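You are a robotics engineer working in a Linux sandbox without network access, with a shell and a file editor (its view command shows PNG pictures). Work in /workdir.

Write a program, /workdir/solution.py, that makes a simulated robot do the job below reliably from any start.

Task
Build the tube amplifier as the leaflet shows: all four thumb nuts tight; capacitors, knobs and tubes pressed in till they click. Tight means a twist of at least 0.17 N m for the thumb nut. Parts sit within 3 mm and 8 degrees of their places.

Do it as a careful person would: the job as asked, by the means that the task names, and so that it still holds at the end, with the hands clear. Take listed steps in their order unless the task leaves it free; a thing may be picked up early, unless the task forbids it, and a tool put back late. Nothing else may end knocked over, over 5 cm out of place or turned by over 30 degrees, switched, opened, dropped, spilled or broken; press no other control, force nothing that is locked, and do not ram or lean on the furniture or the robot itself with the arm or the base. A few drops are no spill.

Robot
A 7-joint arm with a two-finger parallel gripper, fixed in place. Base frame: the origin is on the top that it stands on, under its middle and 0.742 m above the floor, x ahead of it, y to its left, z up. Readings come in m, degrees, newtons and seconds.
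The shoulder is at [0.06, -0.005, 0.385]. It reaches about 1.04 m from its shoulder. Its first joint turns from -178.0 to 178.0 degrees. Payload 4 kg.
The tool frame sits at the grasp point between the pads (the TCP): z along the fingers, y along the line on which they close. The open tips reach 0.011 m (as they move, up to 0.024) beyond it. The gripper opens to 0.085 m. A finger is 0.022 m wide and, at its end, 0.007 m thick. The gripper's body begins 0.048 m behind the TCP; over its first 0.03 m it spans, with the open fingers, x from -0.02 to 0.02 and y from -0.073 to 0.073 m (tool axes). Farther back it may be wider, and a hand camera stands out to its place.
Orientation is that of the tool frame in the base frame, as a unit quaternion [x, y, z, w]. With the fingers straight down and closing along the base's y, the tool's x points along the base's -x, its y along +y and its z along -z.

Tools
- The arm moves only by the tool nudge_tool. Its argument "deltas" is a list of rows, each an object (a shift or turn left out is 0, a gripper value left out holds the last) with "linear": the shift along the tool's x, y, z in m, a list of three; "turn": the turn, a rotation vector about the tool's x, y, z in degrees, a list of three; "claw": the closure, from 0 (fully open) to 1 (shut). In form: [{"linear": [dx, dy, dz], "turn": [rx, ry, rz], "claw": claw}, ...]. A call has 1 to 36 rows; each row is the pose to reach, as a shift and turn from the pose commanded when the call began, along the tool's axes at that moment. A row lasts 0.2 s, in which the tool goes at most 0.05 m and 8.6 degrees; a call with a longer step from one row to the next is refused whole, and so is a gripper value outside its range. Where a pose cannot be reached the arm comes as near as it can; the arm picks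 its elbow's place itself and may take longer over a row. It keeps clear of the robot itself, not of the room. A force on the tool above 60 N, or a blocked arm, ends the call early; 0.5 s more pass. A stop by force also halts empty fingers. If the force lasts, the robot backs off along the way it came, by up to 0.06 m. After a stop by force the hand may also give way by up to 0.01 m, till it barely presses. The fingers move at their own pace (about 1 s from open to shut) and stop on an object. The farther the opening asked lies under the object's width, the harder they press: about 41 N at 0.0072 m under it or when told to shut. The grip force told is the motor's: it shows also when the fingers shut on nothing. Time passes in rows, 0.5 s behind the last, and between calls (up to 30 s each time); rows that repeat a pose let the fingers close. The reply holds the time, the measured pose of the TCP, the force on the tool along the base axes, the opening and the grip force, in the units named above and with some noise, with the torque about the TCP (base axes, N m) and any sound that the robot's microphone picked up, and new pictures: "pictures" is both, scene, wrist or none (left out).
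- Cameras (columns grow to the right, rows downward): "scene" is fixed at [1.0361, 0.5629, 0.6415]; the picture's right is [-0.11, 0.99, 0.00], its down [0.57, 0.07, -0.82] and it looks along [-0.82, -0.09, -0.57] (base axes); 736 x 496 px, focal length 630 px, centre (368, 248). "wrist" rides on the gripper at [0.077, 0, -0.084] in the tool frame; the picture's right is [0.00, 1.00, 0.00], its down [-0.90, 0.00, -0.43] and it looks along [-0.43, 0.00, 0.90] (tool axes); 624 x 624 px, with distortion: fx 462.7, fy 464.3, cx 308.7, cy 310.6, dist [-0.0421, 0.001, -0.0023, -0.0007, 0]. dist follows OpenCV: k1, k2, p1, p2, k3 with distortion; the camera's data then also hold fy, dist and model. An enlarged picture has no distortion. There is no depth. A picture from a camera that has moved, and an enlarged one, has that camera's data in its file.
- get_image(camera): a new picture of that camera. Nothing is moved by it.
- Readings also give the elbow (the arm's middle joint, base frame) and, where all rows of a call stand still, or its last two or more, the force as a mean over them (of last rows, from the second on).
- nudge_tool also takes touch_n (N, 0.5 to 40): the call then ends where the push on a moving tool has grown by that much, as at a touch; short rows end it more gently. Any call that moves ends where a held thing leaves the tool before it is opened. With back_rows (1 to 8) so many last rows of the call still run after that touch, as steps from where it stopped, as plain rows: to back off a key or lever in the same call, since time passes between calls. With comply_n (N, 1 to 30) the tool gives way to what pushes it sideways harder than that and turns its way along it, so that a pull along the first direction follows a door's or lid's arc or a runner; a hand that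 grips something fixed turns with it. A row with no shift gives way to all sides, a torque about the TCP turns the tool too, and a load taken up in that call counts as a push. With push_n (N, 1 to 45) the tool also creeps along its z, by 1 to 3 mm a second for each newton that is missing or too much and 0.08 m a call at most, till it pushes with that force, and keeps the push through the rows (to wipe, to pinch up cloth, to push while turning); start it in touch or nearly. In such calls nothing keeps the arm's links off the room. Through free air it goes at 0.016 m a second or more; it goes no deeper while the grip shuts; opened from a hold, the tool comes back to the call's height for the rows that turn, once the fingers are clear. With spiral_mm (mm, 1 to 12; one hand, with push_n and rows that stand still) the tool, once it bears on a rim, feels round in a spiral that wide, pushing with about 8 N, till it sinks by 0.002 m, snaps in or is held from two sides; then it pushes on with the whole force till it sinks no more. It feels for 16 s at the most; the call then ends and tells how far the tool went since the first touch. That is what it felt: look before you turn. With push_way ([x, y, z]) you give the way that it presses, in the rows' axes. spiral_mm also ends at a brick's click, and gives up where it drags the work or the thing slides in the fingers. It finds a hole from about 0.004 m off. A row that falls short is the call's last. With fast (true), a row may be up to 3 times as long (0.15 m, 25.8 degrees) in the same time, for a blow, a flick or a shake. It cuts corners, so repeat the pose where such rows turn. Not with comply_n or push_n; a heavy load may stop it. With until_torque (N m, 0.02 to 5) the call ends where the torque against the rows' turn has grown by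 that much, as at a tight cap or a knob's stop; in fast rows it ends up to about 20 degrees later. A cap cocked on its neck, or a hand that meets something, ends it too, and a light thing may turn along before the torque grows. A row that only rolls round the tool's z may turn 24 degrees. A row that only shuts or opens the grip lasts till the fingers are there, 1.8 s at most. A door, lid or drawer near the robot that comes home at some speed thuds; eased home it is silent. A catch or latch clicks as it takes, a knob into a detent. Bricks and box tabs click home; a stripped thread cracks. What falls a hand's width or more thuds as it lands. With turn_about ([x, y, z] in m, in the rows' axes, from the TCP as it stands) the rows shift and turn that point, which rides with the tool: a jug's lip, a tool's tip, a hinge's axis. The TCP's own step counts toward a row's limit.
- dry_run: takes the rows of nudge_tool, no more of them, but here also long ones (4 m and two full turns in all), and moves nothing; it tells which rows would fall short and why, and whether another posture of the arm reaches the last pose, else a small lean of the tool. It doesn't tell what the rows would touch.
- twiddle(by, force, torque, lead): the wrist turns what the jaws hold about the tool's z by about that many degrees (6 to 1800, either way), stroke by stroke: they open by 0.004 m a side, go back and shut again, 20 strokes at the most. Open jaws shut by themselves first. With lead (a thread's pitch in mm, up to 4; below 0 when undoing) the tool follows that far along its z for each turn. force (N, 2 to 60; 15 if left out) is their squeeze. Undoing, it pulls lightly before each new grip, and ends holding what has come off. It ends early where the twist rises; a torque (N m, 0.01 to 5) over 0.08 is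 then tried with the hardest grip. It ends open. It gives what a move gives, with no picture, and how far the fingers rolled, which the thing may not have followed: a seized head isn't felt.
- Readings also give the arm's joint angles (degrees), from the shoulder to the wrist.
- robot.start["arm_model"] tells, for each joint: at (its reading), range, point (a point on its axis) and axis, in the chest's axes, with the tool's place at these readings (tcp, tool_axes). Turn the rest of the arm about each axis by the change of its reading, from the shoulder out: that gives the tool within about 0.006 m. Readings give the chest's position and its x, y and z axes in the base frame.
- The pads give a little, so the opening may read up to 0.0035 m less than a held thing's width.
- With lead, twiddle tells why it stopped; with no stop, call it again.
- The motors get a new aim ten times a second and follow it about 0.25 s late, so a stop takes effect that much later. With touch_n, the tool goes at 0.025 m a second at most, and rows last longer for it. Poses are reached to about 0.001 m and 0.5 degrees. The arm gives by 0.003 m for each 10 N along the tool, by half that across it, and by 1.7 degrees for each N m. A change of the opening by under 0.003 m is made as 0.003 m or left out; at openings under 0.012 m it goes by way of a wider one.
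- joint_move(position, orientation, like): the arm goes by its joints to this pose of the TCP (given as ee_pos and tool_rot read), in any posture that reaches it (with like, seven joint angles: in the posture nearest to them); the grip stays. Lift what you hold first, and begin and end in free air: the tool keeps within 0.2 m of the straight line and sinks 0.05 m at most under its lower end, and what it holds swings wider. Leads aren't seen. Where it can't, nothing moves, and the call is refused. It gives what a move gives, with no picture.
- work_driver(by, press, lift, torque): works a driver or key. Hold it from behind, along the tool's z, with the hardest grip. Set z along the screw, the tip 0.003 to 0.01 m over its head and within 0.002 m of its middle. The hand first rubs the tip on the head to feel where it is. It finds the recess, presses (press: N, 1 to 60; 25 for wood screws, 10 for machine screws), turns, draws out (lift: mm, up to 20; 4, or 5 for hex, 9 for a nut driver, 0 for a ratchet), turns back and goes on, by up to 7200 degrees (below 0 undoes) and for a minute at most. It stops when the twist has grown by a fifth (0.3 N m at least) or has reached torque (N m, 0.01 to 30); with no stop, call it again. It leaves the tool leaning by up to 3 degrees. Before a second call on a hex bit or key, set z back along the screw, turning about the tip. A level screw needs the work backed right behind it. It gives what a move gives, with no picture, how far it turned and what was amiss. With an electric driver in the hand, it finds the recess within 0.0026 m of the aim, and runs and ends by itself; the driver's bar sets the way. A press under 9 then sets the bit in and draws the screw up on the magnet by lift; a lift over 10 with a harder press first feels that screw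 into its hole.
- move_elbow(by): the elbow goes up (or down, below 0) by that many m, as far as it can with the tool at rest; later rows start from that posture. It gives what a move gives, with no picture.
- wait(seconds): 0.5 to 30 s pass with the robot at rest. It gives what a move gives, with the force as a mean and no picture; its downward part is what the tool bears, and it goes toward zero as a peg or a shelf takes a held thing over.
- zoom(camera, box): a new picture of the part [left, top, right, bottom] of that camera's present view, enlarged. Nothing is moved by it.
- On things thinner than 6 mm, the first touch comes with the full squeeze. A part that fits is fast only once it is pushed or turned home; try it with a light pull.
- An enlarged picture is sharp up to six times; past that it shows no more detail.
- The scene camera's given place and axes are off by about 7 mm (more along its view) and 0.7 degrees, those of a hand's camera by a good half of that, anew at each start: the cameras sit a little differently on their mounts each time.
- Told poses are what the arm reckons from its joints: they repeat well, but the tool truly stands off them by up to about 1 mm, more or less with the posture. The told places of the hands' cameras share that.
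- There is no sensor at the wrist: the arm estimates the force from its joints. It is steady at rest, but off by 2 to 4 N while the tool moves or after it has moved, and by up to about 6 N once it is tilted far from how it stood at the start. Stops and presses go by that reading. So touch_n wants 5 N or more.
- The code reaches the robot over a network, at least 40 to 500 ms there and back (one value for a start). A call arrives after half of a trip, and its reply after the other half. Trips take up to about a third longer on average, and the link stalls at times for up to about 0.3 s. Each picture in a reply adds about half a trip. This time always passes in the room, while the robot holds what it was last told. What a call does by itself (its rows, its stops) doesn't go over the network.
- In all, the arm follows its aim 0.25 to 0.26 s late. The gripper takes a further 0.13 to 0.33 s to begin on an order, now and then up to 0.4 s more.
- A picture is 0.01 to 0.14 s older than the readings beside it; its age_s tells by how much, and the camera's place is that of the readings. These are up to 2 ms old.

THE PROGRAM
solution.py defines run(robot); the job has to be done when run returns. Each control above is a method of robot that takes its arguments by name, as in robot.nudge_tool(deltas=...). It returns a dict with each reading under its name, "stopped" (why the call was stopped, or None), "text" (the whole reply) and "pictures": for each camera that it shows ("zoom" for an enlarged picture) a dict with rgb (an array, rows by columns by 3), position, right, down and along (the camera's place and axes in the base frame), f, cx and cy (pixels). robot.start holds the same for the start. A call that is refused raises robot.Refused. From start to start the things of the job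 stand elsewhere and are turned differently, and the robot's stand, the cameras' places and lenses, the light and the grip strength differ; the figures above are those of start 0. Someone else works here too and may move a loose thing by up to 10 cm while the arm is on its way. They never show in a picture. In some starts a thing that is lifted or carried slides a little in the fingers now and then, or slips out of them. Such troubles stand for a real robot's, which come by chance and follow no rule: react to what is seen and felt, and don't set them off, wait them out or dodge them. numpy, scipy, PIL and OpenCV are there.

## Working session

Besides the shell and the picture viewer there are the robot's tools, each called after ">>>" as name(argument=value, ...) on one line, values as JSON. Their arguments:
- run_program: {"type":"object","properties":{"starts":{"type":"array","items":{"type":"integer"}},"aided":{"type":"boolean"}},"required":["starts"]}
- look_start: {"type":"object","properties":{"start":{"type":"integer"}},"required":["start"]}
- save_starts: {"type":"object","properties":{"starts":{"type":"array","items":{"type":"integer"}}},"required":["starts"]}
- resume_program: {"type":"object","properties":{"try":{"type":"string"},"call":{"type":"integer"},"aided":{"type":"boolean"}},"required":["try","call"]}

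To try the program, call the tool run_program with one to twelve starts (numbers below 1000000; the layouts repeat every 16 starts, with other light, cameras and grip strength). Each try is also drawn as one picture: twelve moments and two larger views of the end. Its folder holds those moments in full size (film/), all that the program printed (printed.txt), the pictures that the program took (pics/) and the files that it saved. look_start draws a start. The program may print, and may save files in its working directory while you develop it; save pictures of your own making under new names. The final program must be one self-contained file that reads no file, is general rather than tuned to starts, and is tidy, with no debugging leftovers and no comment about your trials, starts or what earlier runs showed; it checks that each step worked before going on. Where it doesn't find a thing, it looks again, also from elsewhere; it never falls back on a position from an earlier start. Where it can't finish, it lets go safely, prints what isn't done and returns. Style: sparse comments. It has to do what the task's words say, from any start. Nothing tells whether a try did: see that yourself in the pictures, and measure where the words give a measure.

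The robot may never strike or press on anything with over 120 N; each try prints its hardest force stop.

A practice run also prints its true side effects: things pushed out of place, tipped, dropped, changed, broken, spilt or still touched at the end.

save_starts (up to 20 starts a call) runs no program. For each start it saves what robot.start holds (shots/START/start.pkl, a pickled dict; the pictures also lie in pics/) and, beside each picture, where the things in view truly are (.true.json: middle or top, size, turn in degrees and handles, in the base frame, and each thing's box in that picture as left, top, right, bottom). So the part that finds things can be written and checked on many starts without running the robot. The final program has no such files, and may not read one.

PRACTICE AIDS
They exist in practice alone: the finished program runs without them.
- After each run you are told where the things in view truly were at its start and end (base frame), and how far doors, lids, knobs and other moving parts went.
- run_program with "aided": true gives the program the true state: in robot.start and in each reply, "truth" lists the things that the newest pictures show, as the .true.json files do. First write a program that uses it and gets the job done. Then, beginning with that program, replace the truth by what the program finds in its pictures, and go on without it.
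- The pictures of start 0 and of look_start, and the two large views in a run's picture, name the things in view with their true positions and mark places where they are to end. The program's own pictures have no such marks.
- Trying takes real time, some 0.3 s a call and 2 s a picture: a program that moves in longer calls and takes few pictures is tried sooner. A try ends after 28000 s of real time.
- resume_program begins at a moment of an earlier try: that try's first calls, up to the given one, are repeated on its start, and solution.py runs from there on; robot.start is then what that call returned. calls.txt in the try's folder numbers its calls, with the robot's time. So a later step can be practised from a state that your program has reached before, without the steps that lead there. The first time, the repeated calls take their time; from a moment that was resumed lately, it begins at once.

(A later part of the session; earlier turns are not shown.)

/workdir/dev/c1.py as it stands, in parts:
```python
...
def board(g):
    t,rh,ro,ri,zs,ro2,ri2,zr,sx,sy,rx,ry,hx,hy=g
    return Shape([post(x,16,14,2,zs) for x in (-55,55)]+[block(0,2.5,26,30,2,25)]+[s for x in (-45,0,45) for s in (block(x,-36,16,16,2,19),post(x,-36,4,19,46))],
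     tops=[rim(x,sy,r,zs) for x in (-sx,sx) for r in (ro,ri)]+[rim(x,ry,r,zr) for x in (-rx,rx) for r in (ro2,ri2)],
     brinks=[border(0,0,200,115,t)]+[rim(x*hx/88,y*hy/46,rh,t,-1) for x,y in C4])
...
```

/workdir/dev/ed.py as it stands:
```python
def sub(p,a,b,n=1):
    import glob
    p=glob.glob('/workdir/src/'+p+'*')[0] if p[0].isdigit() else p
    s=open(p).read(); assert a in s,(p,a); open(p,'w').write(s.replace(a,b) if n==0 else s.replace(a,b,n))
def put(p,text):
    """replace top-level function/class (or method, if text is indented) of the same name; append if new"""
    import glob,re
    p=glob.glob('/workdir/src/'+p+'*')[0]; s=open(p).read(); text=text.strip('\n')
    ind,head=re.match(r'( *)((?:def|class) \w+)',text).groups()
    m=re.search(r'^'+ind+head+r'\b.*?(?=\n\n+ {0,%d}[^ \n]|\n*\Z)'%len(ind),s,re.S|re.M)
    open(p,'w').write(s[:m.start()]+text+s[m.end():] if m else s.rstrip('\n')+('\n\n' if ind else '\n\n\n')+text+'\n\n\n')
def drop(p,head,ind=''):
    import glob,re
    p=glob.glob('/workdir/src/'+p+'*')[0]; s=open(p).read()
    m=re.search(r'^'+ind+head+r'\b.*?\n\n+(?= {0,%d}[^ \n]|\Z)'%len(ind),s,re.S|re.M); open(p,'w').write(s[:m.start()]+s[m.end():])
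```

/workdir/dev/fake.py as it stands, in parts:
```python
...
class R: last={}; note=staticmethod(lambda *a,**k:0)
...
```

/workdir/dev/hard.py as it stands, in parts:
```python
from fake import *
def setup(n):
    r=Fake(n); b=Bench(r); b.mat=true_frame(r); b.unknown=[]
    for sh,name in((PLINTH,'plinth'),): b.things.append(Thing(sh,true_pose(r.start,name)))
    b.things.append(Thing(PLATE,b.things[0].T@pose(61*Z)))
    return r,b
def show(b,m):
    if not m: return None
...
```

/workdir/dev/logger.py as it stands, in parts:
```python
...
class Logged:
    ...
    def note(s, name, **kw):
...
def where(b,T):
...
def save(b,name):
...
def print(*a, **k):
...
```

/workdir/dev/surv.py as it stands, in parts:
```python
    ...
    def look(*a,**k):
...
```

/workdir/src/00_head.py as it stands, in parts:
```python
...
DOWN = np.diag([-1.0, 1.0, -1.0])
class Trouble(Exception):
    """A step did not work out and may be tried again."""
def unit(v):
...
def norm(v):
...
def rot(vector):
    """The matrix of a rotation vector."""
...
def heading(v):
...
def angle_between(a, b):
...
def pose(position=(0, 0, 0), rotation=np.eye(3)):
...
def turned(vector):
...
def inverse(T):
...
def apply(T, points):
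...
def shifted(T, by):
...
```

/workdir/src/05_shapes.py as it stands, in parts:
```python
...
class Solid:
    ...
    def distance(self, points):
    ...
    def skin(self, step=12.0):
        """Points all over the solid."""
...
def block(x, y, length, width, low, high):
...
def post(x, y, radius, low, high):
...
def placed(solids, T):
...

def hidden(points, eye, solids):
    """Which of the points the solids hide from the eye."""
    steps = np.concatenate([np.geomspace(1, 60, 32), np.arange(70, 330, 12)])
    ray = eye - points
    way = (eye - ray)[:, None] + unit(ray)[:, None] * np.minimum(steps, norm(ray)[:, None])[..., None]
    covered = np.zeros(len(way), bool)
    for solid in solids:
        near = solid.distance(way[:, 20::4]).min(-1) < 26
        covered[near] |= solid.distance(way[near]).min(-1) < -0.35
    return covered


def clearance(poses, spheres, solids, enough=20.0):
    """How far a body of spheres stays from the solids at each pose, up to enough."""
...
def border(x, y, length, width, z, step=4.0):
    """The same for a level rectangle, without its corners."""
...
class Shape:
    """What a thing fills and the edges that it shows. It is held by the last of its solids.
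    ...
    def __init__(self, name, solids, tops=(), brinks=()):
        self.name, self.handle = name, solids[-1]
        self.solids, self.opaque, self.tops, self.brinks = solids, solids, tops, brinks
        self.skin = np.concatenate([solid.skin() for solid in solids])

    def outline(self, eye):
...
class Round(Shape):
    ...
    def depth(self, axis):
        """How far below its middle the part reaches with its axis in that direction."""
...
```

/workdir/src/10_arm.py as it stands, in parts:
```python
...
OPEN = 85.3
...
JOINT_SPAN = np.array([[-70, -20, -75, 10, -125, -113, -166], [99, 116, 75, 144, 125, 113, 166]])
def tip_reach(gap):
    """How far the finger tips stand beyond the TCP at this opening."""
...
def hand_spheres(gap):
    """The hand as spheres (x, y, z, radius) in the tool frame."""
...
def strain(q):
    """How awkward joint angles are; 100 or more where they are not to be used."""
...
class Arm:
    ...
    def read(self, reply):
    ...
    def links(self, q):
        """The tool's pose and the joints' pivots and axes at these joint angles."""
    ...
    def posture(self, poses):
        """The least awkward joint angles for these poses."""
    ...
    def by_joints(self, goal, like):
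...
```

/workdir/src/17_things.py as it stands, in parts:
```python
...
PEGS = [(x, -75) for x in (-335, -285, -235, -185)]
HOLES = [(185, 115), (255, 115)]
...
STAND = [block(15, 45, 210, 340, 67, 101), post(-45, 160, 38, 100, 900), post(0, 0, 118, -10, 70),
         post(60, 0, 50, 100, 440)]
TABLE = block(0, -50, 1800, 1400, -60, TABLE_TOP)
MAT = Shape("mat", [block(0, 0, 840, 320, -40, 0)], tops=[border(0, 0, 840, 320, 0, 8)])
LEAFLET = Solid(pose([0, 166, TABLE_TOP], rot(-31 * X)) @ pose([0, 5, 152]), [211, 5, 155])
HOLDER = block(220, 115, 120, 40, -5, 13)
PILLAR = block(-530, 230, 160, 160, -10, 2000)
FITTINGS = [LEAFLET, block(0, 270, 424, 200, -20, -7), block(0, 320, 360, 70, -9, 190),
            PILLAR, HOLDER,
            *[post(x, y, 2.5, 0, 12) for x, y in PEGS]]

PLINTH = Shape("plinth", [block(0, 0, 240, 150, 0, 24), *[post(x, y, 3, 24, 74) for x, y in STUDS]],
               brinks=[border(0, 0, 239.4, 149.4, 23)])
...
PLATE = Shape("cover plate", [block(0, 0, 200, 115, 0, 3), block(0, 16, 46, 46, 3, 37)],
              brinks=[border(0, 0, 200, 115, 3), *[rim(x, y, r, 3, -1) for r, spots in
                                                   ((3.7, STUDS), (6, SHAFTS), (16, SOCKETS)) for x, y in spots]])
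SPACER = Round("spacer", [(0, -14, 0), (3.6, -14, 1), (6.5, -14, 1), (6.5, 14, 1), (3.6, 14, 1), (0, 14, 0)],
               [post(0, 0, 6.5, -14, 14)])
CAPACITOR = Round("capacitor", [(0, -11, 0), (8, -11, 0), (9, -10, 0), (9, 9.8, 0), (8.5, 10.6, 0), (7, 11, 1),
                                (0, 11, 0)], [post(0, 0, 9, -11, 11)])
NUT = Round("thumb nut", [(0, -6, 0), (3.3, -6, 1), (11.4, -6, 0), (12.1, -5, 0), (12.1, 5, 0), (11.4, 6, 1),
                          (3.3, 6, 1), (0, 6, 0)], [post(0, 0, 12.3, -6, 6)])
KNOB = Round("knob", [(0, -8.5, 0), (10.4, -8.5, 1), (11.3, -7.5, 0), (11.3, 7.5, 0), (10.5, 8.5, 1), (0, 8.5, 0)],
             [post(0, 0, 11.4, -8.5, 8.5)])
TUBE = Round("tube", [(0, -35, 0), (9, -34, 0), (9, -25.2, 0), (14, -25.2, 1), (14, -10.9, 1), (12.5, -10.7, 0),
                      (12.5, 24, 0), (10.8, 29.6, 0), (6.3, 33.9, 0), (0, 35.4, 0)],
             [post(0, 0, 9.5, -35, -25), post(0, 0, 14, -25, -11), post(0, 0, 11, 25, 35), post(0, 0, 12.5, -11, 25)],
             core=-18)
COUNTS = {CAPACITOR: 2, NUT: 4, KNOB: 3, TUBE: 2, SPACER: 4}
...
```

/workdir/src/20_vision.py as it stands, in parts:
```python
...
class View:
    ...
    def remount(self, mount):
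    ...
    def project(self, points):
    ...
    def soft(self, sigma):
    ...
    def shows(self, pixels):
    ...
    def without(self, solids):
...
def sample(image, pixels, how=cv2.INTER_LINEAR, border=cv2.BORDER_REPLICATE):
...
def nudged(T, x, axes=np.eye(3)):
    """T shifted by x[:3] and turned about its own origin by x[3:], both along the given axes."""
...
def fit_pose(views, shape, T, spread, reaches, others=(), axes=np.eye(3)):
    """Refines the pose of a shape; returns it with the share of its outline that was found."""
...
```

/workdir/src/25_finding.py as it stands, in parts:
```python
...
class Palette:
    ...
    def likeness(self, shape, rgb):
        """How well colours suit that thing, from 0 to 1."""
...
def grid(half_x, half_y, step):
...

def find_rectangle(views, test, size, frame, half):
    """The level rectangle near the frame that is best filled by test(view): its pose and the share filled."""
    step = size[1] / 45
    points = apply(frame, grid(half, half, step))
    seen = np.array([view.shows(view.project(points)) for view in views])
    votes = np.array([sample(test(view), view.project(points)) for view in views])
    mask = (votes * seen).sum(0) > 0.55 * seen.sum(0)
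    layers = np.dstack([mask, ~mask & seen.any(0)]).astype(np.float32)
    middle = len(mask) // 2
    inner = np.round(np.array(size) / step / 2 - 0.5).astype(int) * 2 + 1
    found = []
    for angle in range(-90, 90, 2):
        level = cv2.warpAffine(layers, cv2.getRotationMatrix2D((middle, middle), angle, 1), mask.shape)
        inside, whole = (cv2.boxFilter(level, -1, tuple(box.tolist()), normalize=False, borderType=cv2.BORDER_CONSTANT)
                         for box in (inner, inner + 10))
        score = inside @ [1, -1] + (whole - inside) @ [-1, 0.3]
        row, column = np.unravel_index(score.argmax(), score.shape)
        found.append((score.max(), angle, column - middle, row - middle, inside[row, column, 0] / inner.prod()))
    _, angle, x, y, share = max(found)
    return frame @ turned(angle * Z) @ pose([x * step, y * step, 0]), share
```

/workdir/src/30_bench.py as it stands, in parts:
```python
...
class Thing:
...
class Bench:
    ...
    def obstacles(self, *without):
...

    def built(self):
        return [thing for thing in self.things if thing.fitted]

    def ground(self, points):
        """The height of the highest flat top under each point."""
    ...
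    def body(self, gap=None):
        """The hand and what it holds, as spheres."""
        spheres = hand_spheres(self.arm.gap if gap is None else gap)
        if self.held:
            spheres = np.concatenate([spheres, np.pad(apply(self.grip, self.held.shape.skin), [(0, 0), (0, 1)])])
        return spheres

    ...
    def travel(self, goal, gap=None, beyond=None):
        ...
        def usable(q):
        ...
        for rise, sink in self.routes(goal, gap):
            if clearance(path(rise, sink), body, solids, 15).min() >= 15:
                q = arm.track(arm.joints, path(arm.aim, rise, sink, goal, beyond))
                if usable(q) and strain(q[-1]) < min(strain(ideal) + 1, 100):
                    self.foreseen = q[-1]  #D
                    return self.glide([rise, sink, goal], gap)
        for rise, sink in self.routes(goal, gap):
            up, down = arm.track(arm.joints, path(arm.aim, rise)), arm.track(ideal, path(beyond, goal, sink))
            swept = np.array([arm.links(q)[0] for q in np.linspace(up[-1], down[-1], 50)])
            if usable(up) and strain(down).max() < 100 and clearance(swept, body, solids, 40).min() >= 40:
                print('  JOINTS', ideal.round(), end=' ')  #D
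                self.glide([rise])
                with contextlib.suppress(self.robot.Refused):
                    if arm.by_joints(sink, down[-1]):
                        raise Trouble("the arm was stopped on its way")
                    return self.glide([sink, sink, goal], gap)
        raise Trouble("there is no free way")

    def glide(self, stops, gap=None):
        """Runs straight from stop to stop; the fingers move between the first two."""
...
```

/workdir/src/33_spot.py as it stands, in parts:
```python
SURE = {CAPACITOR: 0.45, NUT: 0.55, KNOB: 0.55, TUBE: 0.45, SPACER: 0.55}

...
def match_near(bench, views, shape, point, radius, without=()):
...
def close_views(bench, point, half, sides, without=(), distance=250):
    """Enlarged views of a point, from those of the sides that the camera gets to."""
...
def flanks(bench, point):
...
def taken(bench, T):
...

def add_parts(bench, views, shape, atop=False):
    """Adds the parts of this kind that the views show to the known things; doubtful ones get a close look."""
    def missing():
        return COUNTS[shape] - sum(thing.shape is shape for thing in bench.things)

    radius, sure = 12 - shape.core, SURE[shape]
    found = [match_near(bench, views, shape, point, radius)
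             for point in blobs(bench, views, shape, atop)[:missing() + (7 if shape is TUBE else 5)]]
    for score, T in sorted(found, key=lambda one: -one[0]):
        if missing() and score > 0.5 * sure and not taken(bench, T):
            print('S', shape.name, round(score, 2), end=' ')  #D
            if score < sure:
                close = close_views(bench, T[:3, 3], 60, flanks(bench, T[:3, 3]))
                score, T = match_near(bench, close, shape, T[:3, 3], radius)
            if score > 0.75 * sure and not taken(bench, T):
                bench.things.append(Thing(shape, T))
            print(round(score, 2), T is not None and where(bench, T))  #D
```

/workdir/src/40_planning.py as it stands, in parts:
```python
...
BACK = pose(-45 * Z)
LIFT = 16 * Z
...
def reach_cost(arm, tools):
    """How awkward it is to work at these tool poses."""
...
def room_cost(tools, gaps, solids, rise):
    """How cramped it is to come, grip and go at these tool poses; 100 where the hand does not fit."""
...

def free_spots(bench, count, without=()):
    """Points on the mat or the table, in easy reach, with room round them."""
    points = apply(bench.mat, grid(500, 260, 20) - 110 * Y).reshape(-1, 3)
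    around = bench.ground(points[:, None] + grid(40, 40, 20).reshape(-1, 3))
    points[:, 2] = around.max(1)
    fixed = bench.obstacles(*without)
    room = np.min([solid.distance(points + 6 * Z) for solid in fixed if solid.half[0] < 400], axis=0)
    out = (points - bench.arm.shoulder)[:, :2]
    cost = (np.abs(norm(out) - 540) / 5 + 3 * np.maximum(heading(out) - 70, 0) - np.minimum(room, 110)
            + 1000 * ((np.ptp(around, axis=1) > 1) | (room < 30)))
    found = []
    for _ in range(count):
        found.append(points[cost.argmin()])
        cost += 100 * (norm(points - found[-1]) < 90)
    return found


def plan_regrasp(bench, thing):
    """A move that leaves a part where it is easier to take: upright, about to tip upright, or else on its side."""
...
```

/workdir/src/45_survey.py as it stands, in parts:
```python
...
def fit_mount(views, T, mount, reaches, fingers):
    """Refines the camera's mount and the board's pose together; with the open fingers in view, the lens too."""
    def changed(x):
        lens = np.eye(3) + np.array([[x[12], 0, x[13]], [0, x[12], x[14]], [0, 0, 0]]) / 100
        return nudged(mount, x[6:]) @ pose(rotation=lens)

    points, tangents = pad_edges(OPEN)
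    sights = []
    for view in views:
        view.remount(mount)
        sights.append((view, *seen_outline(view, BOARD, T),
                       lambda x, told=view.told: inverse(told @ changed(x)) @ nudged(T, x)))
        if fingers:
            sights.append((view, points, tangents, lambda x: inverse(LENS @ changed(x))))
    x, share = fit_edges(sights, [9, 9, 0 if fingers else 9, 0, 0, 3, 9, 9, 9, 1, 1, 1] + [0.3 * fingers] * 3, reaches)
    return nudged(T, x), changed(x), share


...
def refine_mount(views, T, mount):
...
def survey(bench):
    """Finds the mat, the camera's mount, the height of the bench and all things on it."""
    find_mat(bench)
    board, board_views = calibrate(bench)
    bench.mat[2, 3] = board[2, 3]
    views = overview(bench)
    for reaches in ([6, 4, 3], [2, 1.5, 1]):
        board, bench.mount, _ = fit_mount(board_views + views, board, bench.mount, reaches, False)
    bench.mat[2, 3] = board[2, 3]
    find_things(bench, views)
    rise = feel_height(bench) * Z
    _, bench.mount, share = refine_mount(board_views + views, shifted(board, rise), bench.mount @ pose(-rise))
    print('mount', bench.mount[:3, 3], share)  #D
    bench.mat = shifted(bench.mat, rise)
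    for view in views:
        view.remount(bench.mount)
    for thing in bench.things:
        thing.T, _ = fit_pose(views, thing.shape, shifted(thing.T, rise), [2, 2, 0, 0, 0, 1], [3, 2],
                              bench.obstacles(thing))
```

View /workdir/dev/a.png

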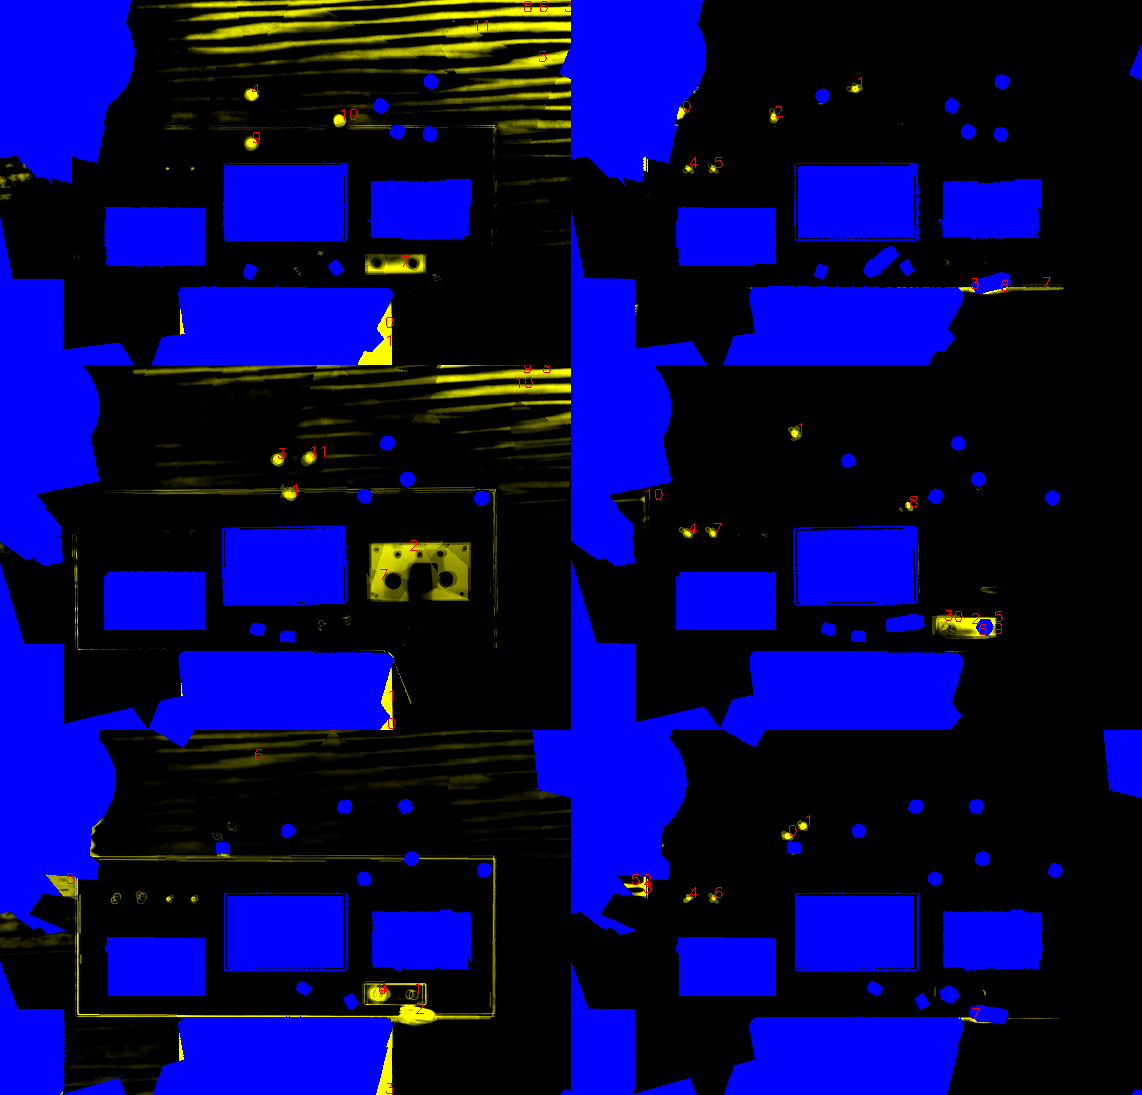

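```bash
cd /workdir; cp -r src bak/src_ctx4; cat > dev/e.py <<'EOF'
exec(open('dev/ed.py').read())
# ---- things
sub('17','''MAT = Shape(''','''OVER_TABLE = block(0, -37, 1200, 795, -20, 300)
MAT = Shape(''')
sub('17','''FITTINGS = [LEAFLET, block(0, 270, 424, 200, -20, -7), block(0, 320, 360, 70, -9, 190),
            PILLAR, HOLDER,
            *[post(x, y, 2.5, 0, 12) for x, y in PEGS]]''','''SCREENS = [LEAFLET, block(0, 270, 424, 200, -20, -7), PILLAR]
FITTINGS = [*SCREENS, block(0, 320, 360, 70, -9, 190), HOLDER, *[post(x, y, 2.5, 0, 12) for x, y in PEGS]]''')
sub('05','''        self.skin = np.concatenate([solid.skin() for solid in solids])
''','''        self.skin = np.concatenate([solid.skin() for solid in solids])
''')
sub('05','def hidden(','''def as_spheres(points):
    return np.pad(points, [(0, 0), (0, 1)])


def hidden(''')
sub('30','np.pad(apply(self.grip, self.held.shape.skin), [(0, 0), (0, 1)])','as_spheres(apply(self.grip, self.held.shape.skin))')
# ---- vision
put('20','''
def search_pose(views, shape, T, spread, starts, others, axes=np.eye(3)):
    """The best fit from T or, where that is poor, from T nudged by each of the starts; and how good it is."""
    fits = []
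    for start in [np.zeros(6), *starts]:
        fit, _ = fit_pose(views, shape, nudged(T, np.asarray(start), axes), spread, [2.5, 1.5], others, axes)
        fit, rough = fit_pose(views, shape, fit, spread, [1.5], others, axes)
        fit, fine = fit_pose(views, shape, fit, spread, [1, 0.7, 0.4], others, axes)
        fits.append((fit, (rough + fine) / 2))
        if rough + fine > 1.68:
            break
    return max(fits, key=lambda one: one[1] - 0.01 * norm(apply(one[0], shape.skin) - apply(T, shape.skin)).mean())
''')
sub('25','def find_rectangle(views, test, size, frame, half):','def find_rectangle(views, test, size, frame, half, within=()):')
sub('25','''    layers = np.dstack''','''    for solid in within:
        mask &= solid.distance(points) < 0
    layers = np.dstack''')
put('25','''
def tilt_rectangle(views, test, size, T):
    """The pose near T, at any height and tilt, at which a rectangle best bounds what test(view) marks."""
    edge, _, out = border(0, 0, *size, 0, 12)
    masks = [cv2.GaussianBlur(test(view), (0, 0), 3) for view in views]
    draw = np.random.default_rng(0).multivariate_normal
    middle, spread = [0, 0, 25, 0, 0, 0], np.diag([20, 20, 30, 18, 18, 15]) ** 2
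    for reach in np.geomspace(20, 4, 14):
        x = draw(middle, spread, 1500)
        turns = np.swapaxes(rot(x[:, 3:]) @ T[:3, :3], 1, 2)
        inner, outer = (T[:3, 3] + x[:, None, :3] + (edge + way * out) @ turns for way in (-reach, reach))
        scores = sum((sample(mask, view.project(inner)) - sample(mask, view.project(outer)))
                     * view.shows(view.project(outer)) for view, mask in zip(views, masks))
        best = x[np.argsort(-scores.sum(1))[:120]]
        middle, spread = best.mean(0), 1.5 * np.cov(best.T)
    return nudged(T, middle)
''')
put('33','''
def blobs(bench, views, shape, atop):
    """Points where the views show a patch of a part's colour, the clearest first; atop includes the big parts."""
    points = apply(bench.mat, grid(590, 375, 2) - 58 * Y)
    points[..., 2] = bench.ground(points) + min(shape.half, 12)
    votes, count = np.zeros((2, *points.shape[:2]), np.float32)
    screens = STAND[:3] + placed(SCREENS, bench.mat) + [
        solid for thing in bench.things for solid in thing.solids if solid.half[0] < 50 or not atop]
    narrow, hole, long = (2 * int(size) + 1 for size in (shape.radius / 4, 3 * (shape is CAPACITOR), 7 + shape.half / 2))
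    for view in views:
        view = view.without(screens)
        pixels = view.project(points)
        looks = [bench.palette.likeness(like, view.soft(1)) for like in ((TUBE, PLATE) if shape is TUBE else (shape,))]
        vote = sample(np.max(looks, axis=0), pixels) * view.shows(pixels)
        votes += cv2.morphologyEx(vote, cv2.MORPH_CLOSE, np.ones((hole, hole)))
        count += view.shows(pixels)
    share = np.minimum(votes / (count + 0.3), 1)
    share -= np.max([cv2.morphologyEx(share, cv2.MORPH_OPEN, np.ones(line)) for line in ((1, long), (long, 1))], axis=0)
    blobs.map = np.dstack([share, share, count == 0])  #D
    share = cv2.morphologyEx(share, cv2.MORPH_OPEN, np.ones((narrow, narrow)))
    strength = cv2.GaussianBlur(share, (0, 0), (shape.radius + shape.half) / 8)
    peaks = (strength == ndimage.maximum_filter(strength, 9)) & (strength > 0.06)
    found = list(points[peaks][np.argsort(-strength[peaks])])
    return [apply(bench.mat, [x, y, 20]) for x, y in HOLES if shape is TUBE] + found
''')
put('33','''
def match_slab(bench, views, shape, point, half, without=(), tilted=False):
    """The pose of a big part whose foot is about level with the point, and the share of its outline that shows."""
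    def test(view):
        return bench.palette.likeness(shape, view.soft(1.5))

    slab = shape.solids[0]
    top, size = (slab.T[2, 3] + slab.half[2]) * Z, 2 * slab.half[:2]
    others = [] if bench.unknown else bench.obstacles(*without)
    spread = [8, 8, 12 * (bench.mount is None or tilted), 5 * tilted, 5 * tilted, 3]
    screens, best = placed(SCREENS, bench.mat), (pose(point), 0.0)
    for _ in range(3 * bool(views)):
        left = [view.without(screens) for view in views]
        T, _ = find_rectangle(left, test, size, pose(point + top, bench.mat[:3, :3]), half, placed([OVER_TABLE], bench.mat))
        T = (tilt_rectangle(left, test, size, T) if tilted else T) @ pose(-top)
        fits = [fit_pose(views, shape, T @ turned(angle * Z), spread, [7, 5, 3, 2, 1.5], others)
                for angle in (0, 180)[:1 if shape is PLINTH else 2]]
        best = max(best, *fits, key=lambda fit: fit[1])
        if best[1] > 0.6:
            break
        screens += placed([slab], T)
    return best
''')
put('33','''
def add_parts(bench, views, shape, atop=False):
    """Adds the parts of this kind that the views show to the known things; doubtful ones get a close look."""
    radius, sure, doubtful = 12 - shape.core, SURE[shape], []
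    for point in blobs(bench, views, shape, atop)[:bench.missing(shape) + 9]:
        if bench.missing(shape):
            score, T = match_near(bench, views, shape, point, radius)
            if score > sure and not taken(bench, T):
                print('S', shape.name, round(score, 2), where(bench, T))  #D
                bench.things.append(Thing(shape, T))
            elif score > 0.45 * sure:
                doubtful.append((score, T))
    for score, T in sorted(doubtful, key=lambda one: -one[0]):
        if bench.missing(shape) and not taken(bench, T):
            print('S?', shape.name, round(score, 2), end=' ')  #D
            close = close_views(bench, T[:3, 3], 60, flanks(bench, T[:3, 3]))
            score, T = match_near(bench, close, shape, apply(T, shape.core * Z), radius)
            if score > 0.7 * sure and not taken(bench, T):
                bench.things.append(Thing(shape, T))
            print(round(score, 2), T is not None and where(bench, T))  #D
''')
sub('33','SURE = {CAPACITOR: 0.45, NUT: 0.55, KNOB: 0.55, TUBE: 0.45, SPACER: 0.55}','SURE = {CAPACITOR: 0.5, NUT: 0.6, KNOB: 0.6, TUBE: 0.47, SPACER: 0.6}')
sub('30','''    def built(self):''','''    def missing(self, shape):
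        return COUNTS[shape] - sum(thing.shape is shape for thing in self.things)

    def on_plinth(self, thing):
        plinth = self.things[0].solids[0]
        return plinth.distance(apply(thing.T, thing.shape.skin) * [1, 1, 0] + plinth.T[2, 3] * Z).min() < 0

    def built(self):''')
sub('45','''    bench.mat[2, 3] = board[2, 3]
    find_things''','''    board, bench.mount, _ = refine_mount(board_views + views, board, bench.mount)
    bench.mat[2, 3] = board[2, 3]
    find_things''')
sub('45','''    return nudged(T, x), changed(x), share''','''    for view in views:
        view.remount(changed(x))
    return nudged(T, x), changed(x), share''')
sub('45','''    for view in views:
        view.remount(bench.mount)
''','')
# ---- travel
sub('30','''            swept = np.array([arm.links(q)[0] for q in np.linspace(up[-1], down[-1], 50)])
            if usable(up) and strain(down).max() < 100 and clearance(swept, body, solids, 40).min() >= 40:
                print('  JOINTS', ideal.round(), end=' ')  #D
                self.glide([rise])
                with contextlib.suppress(self.robot.Refused):
                    if arm.by_joints(sink, down[-1]):
                        raise Trouble("the arm was stopped on its way")
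                    return self.glide([sink, sink, goal], gap)
        raise Trouble("there is no free way")
''','''            if usable(up) and usable(down) and (postures := self.joint_way(up[-1], down[-1], body, solids)):
                print('  JOINTS', len(postures), ideal.round(), end=' ')  #D
                self.glide([rise])
                with contextlib.suppress(self.robot.Refused):
                    for q in postures:
                        if arm.by_joints(sink if q is postures[-1] else arm.links(q)[0], q):
                            raise Trouble("the arm was stopped on its way")
                    return self.glide([sink, sink, goal], gap)
                print('REFUSED')  #D
        R.note('noway', goal=goal, gap=gap, beyond=beyond); save(self, f'noway{R.n}')  #D
        raise Trouble("there is no free way")

    def joint_way(self, start, goal, body, solids):
        """Postures by which the joints get from start to goal, if need be with the upper arm raised midway."""
        for lift in (0, 15, 30, 45):
            stops = [start, *[(start + goal) / 2 - lift * np.eye(7)[1]] * (lift > 0), goal]
            legs = list(zip(stops, stops[1:]))
            swept = np.array([self.arm.links(q)[0] for a, b in legs for q in np.linspace(a, b, 40)])
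            if stops[1][1] > JOINT_SPAN[0, 1] and clearance(swept, body, solids, 35).min() >= 35:
                return [q for a, b in legs for q in np.linspace(a, b, int(np.abs(b - a)[:6].max() / 80) + 2)[1:]]
        return []
''')
# ---- planning
put('40','''
def free_spots(bench, count, without=()):
    """Points on the mat or the table, in easy reach, with room round them and well in from the table's edge."""
    local = (grid(440, 220, 20) - 80 * Y).reshape(-1, 3)
    points = apply(bench.mat, local)
    around = bench.ground(points[:, None] + grid(40, 40, 20).reshape(-1, 3))
    points[:, 2] = around.max(1)
    fixed = bench.obstacles(*without)
    room = np.min([solid.distance(points + 6 * Z) for solid in fixed if solid.half[0] < 400], axis=0)
    out = (points - bench.arm.shoulder)[:, :2]
    cost = (np.abs(norm(out) - 540) / 5 + 3 * np.maximum(heading(out) - 70, 0) - np.minimum(room, 90)
            + np.maximum(-240 - local[:, 1], 0) / 2 + 1000 * ((np.ptp(around, axis=1) > 1) | (room < 30)))
    found = []
    for _ in range(count):
        found.append(points[cost.argmin()])
        cost += 100 * (norm(points - found[-1]) < 90)
    return found
''')
put('40','''
def leanings(rolls):
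    leans = itertools.product(range(0, 360, 12), (5, 20, 35, 47, 57, 66, 75), rolls)
    side, lean, roll = np.array(list(leans)).T[..., None]
    return rot(side * Z) @ rot(lean * Y) @ DOWN @ rot(roll * Z)
''')
put('40','''
def tips_at(points, turns, gap, finger=0):
    """Tool poses with both finger tips, or with one, over the points and their lowest corner level with them."""
    low = np.abs(turns[..., 2:, :2]) @ [11, 3.75 if finger else gap / 2 + 7.5]
    return pose(points + low * Z - turns @ [0, finger * (gap / 2 + 3.75), tip_reach(gap)], turns).reshape(-1, 4, 4)
''')
put('40','''
def openness(arm, foot, gap, solids):
    """How well the hand gets at a part that stands or lies on this point."""
    tools = tips_at(foot + 2.5 * Z, leanings((0, 180)), gap)
    tools = tools[strain(arm.posture(shifted(tools, 3 * LIFT))) + strain(arm.posture(tools)) < 100]
    ways = np.sum(room_cost(tools, [gap], solids, LIFT) < 100)
    room = min(solid.distance(foot + 6 * Z) for solid in solids if solid.half[0] < 400)
    return np.log(1 + min(ways, 25)) + min(room, 50) / 50 - max(norm((foot - arm.shoulder)[:2]) - 780, 0) / 40
''')
put('40','''
def plan_stroke(arm, thing, shift, gap, finger, solids):
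    """The best way to push a part by that shift with a finger tip: its cost and the tool's first and last pose."""
    shape, axis, way = thing.shape, thing.T[:3, 2], unit(shift)
    below, above = shape.depth(axis), shape.depth(-axis)
    offsets = [along * axis * [1, 1, 0] + height * Z for along in ((-22, 0, 22) if shape is TUBE else [0])
               for height in (2.5 - below, 0, above - 4)]
    turns = leanings(range(0, 360, 45))
    tools = tips_at(thing.T[:3, 3] + above * Z, turns, gap, finger)
    rough = (reach_cost(arm, shifted(tools, 20 * unit(arm.shoulder - thing.T[:3, 3])))
             - clearance(tools, hand_spheres(gap), solids, 10) / 2)
    tools = tips_at(thing.T[:3, 3] + np.array(offsets)[:, None], turns[np.argsort(rough)[:120]], gap, finger)
    hand, backs = hand_spheres(gap), np.arange(66, -1, -3)
    gaps = np.array([clearance(shifted(tools, -back * way), hand[hand[:, 3] < 5], thing.solids) for back in backs])
    first, each = np.maximum(np.argmax(gaps < 3, axis=0), 1), np.arange(len(tools))
    touch = np.argmax(gaps < 0, axis=0)
    square = (gaps[touch - 1, each] - gaps[touch, each]) / 3
    starts = shifted(tools, -backs[first - 1, None] * way)
    ends = shifted(tools, shift - backs[touch, None] * way)
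    cost = np.where((first > 1) & (touch > 0) & (square > 0.3), 6 * (1 - square), 100.0)
    for stop in (starts, ends, (starts + ends) / 2):
        cost[cost < 100] += room_cost(stop[cost < 100], [gap], solids, 3 * LIFT)
        cost[cost < 100] += reach_cost(arm, stop[cost < 100]) ** 1.0
    best = cost.argmin()
    return cost[best], gap, starts[best], ends[best]
''')
put('40','''
def plan_shove(bench, thing):
    """A push that gets a part nearer to where it can be gripped: the opening and the tool's two poses, or None."""
    arm, shape, solids = bench.arm, thing.shape, bench.obstacles(thing)
    foot, width = thing.T[:3, 3] - shape.depth(thing.T[:3, 2]) * Z, 2 * shape.radius + 10
    now, gains = openness(arm, foot, width, solids), []
    for side, length in itertools.product(range(0, 360, 20), (15, 30, 50)):
        shift = length * rot(side * Z) @ X
        room = clearance(shifted(thing.T, np.linspace(0, shift, 9) + 3 * Z), as_spheres(shape.skin), solids)
        if room.min() > min(room[0], 1) - 0.5:
            gains.append((openness(arm, foot + shift, width, solids) - now, shift))
    found = []
    for gain, shift in sorted(gains, key=lambda one: -one[0]):
        for gap, finger in ((0, 0), (OPEN, 1), (OPEN, -1)) * bool(gain > 0.1 and len(found) < 4):
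            cost, *stroke = plan_stroke(arm, thing, shift, gap, finger, solids)
            if cost < 100:
                found.append((cost - 6 * gain, stroke))
                print('   stroke', heading(inverse(bench.mat)[:3, :3] @ shift).round(), norm(shift).round(), gain.round(1), finger, cost.round(1))  #D
                break
    return min(found, key=lambda one: one[0])[1] if found else None
''')
sub('40',' ** 1.0','')
EOF
python3 dev/e.py; cat > dev/t.py <<'EOF'
from hard import *
import time,env; env.R=R
for n,sh,p,tilt,h in ((1,NUT,(403,-175,-3),0,0),(11,TUBE,(240,214,4),92,37),(13,TUBE,(275,276,5),92,180)):
    r,b=setup(n); th=Thing(sh,b.mat@pose(p,rot(h*Z)@rot(tilt*Y)))
    for k in range(5):
        t0=time.time(); s=plan_shove(b,th)
        if not s: print(n,'none'); break
        gap,a,c=s; M=inverse(b.mat); d=(c-a)[:3,3]; th.T=shifted(th.T,d-5*unit(d)); t1=time.time(); m=plan_regrasp(b,th)
        print(n,gap,'lean',angle_between(a[:3,2],-Z).round(),heading((M@a)[:3,2]).round(),'yz',a[2,1].round(2),where(b,th.T),show(b,m),round(t1-t0),round(time.time()-t1))
        if m: break
EOF
time python3 dev/t.py
```

```text
 stroke -160.0 50.0 3.4 0 3.1
 stroke -140.0 50.0 3.2 0 7.5
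 stroke -160.0 30.0 2.9 0 2.9
 stroke -140.0 30.0 2.8 0 7.7
1 0 lean 35.0 -0.0 yz 0.0 [354.9 -192.1 -3.] t0 h0.0 cost 3.5 pitch -20 w 25 gap 35 lean 20 toward -170 q [10. 82. -0. 33. -0. 45. 0.] 3 0
11 none
13 none
real	1m9.020s
user	1m8.031s
sys	0m0.650s
```

```bash
cd /workdir; cat > dev/t.py <<'EOF'
from hard import *
for n,sh,p,tilt,h in ((11,TUBE,(240,214,4),92,37),(13,TUBE,(275,276,5),92,180)):
    r,b=setup(n); th=Thing(sh,b.mat@pose(p,rot(h*Z)@rot(tilt*Y))); arm=b.arm; so=b.obstacles(); M=inverse(b.mat)
    turns=leanings(range(0,360,45)); print(n)
    for dy in (45,30,15,0,-15,-30):
        o=''
        for dx in (-45,-30,-15,0,15,30,45):
            c=[]
            for gap,f in ((0,0),(OPEN,1),(OPEN,-1)):
                T=tips_at(apply(b.mat,np.add(p,[dx,dy,6])),turns,gap,f); T1=T[strain(arm.posture(T))<100]; T2=T1[reach_cost(arm,T1)<100] if len(T1) else T1
                c.append([np.sum(clearance(T1,hand_spheres(gap),so)>2),np.sum(room_cost(T2,[gap],so,3*LIFT)<100)])
            c=np.array(c); o+=f'{c[0,0]}/{c[0,1]},{c[1:,0].sum()}/{c[1:,1].sum()}\t'
        print(dy,'\t',o)
EOF
time python3 dev/t.py
```

```text
11
45 	 0/0,0/0	0/0,0/0	0/0,0/0	0/0,0/0	1/1,3/3	5/2,5/3	6/6,7/4	
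30 	 0/0,0/0	0/0,0/0	0/0,0/0	0/0,0/0	4/2,6/4	10/8,13/11	14/14,16/13	
15 	 0/0,0/0	0/0,0/0	0/0,0/0	0/0,0/0	14/13,10/8	28/25,23/19	29/28,33/26	
0 	 0/0,0/0	0/0,0/0	1/1,3/3	28/22,21/17	35/35,23/21	51/50,42/36	47/46,48/44	
-15 	 0/0,0/0	0/0,0/0	1/1,1/3	72/68,53/51	78/73,55/50	75/73,61/55	80/79,60/64	
-30 	 0/0,0/0	0/0,0/0	13/26,32/37	123/119,77/72	107/104,70/66	98/97,74/68	100/97,88/84	
13
45 	 0/0,0/0	0/0,0/0	0/0,0/0	0/0,0/0	0/0,0/0	0/0,0/0	0/0,0/0	
30 	 0/0,0/0	0/0,0/0	0/0,0/0	0/0,0/0	0/0,0/0	0/0,0/0	0/0,0/0	
15 	 0/0,0/0	0/0,0/0	0/0,0/0	0/0,0/0	0/0,1/0	0/0,3/0	0/0,2/0	
0 	 0/0,0/0	0/0,0/0	0/0,0/0	0/0,0/0	0/0,1/0	1/0,7/1	1/0,4/0	
-15 	 0/0,0/0	0/0,0/0	3/3,2/2	1/1,3/0	3/3,3/3	4/2,12/4	7/6,10/6	
-30 	 0/0,0/0	0/0,0/0	4/4,5/5	5/5,11/11	9/5,12/10	6/4,16/10	21/17,19/13	
real	0m13.928s
user	0m13.356s
sys	0m0.656s
```

```bash
cd /workdir; cat > dev/e.py <<'EOF'
exec(open('dev/ed.py').read())
put('40','''
def room_cost(tools, gaps, solids, rise, back=BACK):
    """How cramped it is to come, grip and go at these tool poses; 100 where the hand does not fit."""
    hand = np.concatenate([hand_spheres(gap) for gap in gaps])
    fingers, rest = hand[hand[:, 3] < 5], hand[hand[:, 3] >= 5]
    cost, behind = np.zeros(len(tools)), tools @ back
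    for part, stop in ((fingers[fingers[:, 2] > fingers[:, 2].max() - 3], tools), (rest, tools), (fingers, tools),
                       (fingers, 0.7 * tools + 0.3 * behind), (fingers, behind), (rest, behind),
                       (rest, shifted(tools, rise)), (rest, shifted(behind, LIFT))):
        least, enough = (3, 14) if part is rest else (1, 2.5)
        left = cost < 100
        room = clearance(stop[left], part, solids, enough)
        cost[left] = np.maximum(cost[left], np.where(room < least, 100, 1.5 * (enough - room) / (enough - least)))
    return cost
''')
put('40','''
def leanings(step, rolls):
    leans = itertools.product(range(0, 360, step), (4, 20, 35, 47, 57, 66, 73, 79), rolls)
    side, lean, roll = np.array(list(leans)).T[..., None]
    return rot(side * Z) @ rot(lean * Y) @ DOWN @ rot(roll * Z)
''')
put('40','''
def tips_at(points, turns, gap, finger=0):
    """Tool poses that have the lowest edge or corner of both finger tips, or of one, at the points."""
    low = np.clip(-3 * turns[..., 2, :], -1, 1) * [11, 3.75 if finger else gap / 2 + 7.5, 0]
    return (pose(points, turns) @ pose(-low - [0, finger * (gap / 2 + 3.75), tip_reach(gap)])).reshape(-1, 4, 4)
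''')
sub('40','leanings((0, 180))','leanings(12, (0, 180))')
drop('40','def plan_stroke')
drop('40','def plan_shove')
put('40','''
def strokes(arm, thing, shifts, gap, finger, solids):
    """For each shift the best way to push a part by it with a finger tip: its cost and the tool's first pose."""
    shape, centre, axis = thing.shape, thing.T[:3, 3], thing.T[:3, 2]
    below, above, hand = shape.depth(axis), shape.depth(-axis), hand_spheres(gap)
    turns = leanings(4, range(0, 360, 45))
    tools = tips_at(centre + above * Z, turns, gap, finger)
    rough = (strain(arm.posture(shifted(tools, 15 * unit(arm.shoulder - centre)))) + turns[:, 2, 2]
             - clearance(tools, hand, solids, 12))
    turns = turns[np.argsort(rough + np.random.default_rng(len(thing.failed)).uniform(0, 2, len(rough)))[:150]]
    for shift in shifts:
        way = unit(shift)
        rolls = abs(axis[2]) < 0.4 and abs(axis @ way) < 0.45
        points = [centre + along * axis * [1, 1, 0] - back * way + height * Z
                  for along in ((-24, 0, 22) if shape is TUBE else [0]) for back in range(3, int(shape.half) + 25, 4)
                  for height in (2.5 - below, 0, above - 5, above - 2)]
        tools = tips_at(np.array(points)[:, None], turns, gap, finger)
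        before, after = (clearance(shifted(tools, ahead * way), hand[hand[:, 2] > hand[:, 2].max() - 16], thing.solids)
                         for ahead in (0, 5))
        square = (before - after) / 5
        fits = (before > -2.5) & (after < 0) & ((before > 2) & (square > 0.6) | rolls & (square > -0.1))
        cost = np.where(fits, 6 * (1 - square) + (before < 2), 100.0)
        for stop in (tools, shifted(tools, shift), shifted(tools, shift / 2)):
            cost[cost < 100] += reach_cost(arm, stop[cost < 100])
            cost[cost < 100] += room_cost(stop[cost < 100], [gap], solids, 3 * LIFT, np.eye(4))
        yield cost.min(), tools[cost.argmin()]
''')
put('40','''
def plan_shove(bench, thing):
    """A push that gets a part nearer to where it can be gripped, as opening, tool pose and shift; or None."""
    arm, shape, solids = bench.arm, thing.shape, bench.obstacles(thing)
    foot, width = thing.T[:3, 3] - shape.depth(thing.T[:3, 2]) * Z, 2 * shape.radius + 10
    now, gains, shifts = openness(arm, foot, width, solids), [], []
    for side in range(0, 360, 20):
        path = np.linspace(0, 40 * rot(side * Z) @ X, 9)
        room = clearance(shifted(thing.T, path + 3 * Z), as_spheres(shape.skin), solids)
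        shift = path[np.cumprod(room > min(room[0], 1) - 0.5).sum() - 1]
        gain = openness(arm, foot + shift, width, solids) - now
        if norm(shift) > 12 and gain > 0.1:
            gains.append(gain)
            shifts.append(shift)
    found = [(cost - 4 * gain, gap, tool, shift) for gap, finger in ((0, 0), (OPEN, 1), (OPEN, -1))
             for gain, shift, (cost, tool) in zip(gains, shifts, strokes(arm, thing, shifts, gap, finger, solids))
             if cost < 100]
    print('   strokes', len(shifts), [(round(c), round(g), round(heading(s) - heading(bench.mat[:3, 0]))) for c, g, t, s in sorted(found, key=lambda one: one[0])[:4]])  #D
    return min(found, key=lambda one: one[0])[1:] if found else None
''')
EOF
python3 dev/e.py; cat > dev/t.py <<'EOF'
from hard import *
import time,env; env.R=R
for n,sh,p,tilt,h in ((1,NUT,(403,-175,-3),0,0),(11,TUBE,(240,214,4),92,37),(13,TUBE,(275,276,5),92,180)):
    r,b=setup(n); th=Thing(sh,b.mat@pose(p,rot(h*Z)@rot(tilt*Y)))
    for k in range(5):
        t0=time.time(); s=plan_shove(b,th)
        if not s: print(n,'none'); break
        gap,a,d=s; M=inverse(b.mat); c=clearance(a[None],hand_spheres(gap),th.solids); th.T=shifted(th.T,d*(.85 if c>2 else .4)); t1=time.time(); m=plan_regrasp(b,th)
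        print(n,gap,c,'lean',angle_between(a[:3,2],-Z).round(),heading((M@a)[:3,2]).round(),'yz',a[2,1].round(2),b.arm.posture(a).round(),where(b,th.T),show(b,m),round(t1-t0),round(time.time()-t1))
        if m: break
EOF
time python3 dev/t.py
```

```text
 strokes 10 [(-14, 85, -160), (-12, 0, -160), (-11, 85, -140), (-11, 85, -160)]
1 85.3 [2.47] lean 35.0 -0.0 yz 0.0 [9. 87. -0. 30. 11. 29. -18.] [371. -186.4 -3.] t0 h0.0 cost 4.5 pitch -30 w 25 gap 35 lean 30 toward -140 q [3. 83. -0. 35. -27. 40. 54.] 5 0
 strokes 2 [(5, 0, -52), (7, 0, -32), (8, 85, -52), (9, 85, -32)]
11 0 [-1.46] lean 35.0 60.0 yz -0.57 [65. 87. 0. 23. -24. 40. -49.] [248.7 203. 4.] t92 h37.0 None 6 2
 strokes 5 [(-2, 85, -32), (0, 0, -32), (1, 0, -92), (1, 85, -72)]
11 85.3 [0.73] lean 35.0 56.0 yz 0.0 [62. 82. -0. 37. -29. 32. 47.] [260.6 195.7 4.] t92 h37.0 None 14 2
 strokes 4 [(2, 85, -32), (3, 85, -52), (4, 0, -32), (4, 0, -52)]
11 85.3 [-2.27] lean 35.0 36.0 yz 0.0 [66. 88. 0. 26. -2. 32. 3.] [267.5 191.5 4.] t92 h37.0 cost 6.7 pitch -120 w 25 gap 35 lean 30 toward -125 q [64. 91. -0. 14. -15. 48. 9.] 13 1
 strokes 6 [(10, 85, -73), (11, 85, -93), (12, 85, -113), (21, 85, -93)]
13 85.3 [2.76] lean 57.0 43.0 yz 0.0 [49. 98. -0. 16. -31. 11. 34.] [284.9 243.5 5.] t92 h180.0 None 13 3
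 strokes 9 [(0, 85, -73), (3, 0, -73), (3, 85, -93), (5, 85, -113)]
13 85.3 [3.44] lean 57.0 35.0 yz 0.0 [50. 93. 0. 29. 49. 2. -50.] [294.8 211. 5.] t92 h180.0 cost 6.0 pitch 55 w 25 gap 55 lean 38 toward -147 q [51. 92. 0. 18. 5. 33. -24.] 19 1
real	1m21.326s
user	1m18.141s
sys	0m3.376s
```

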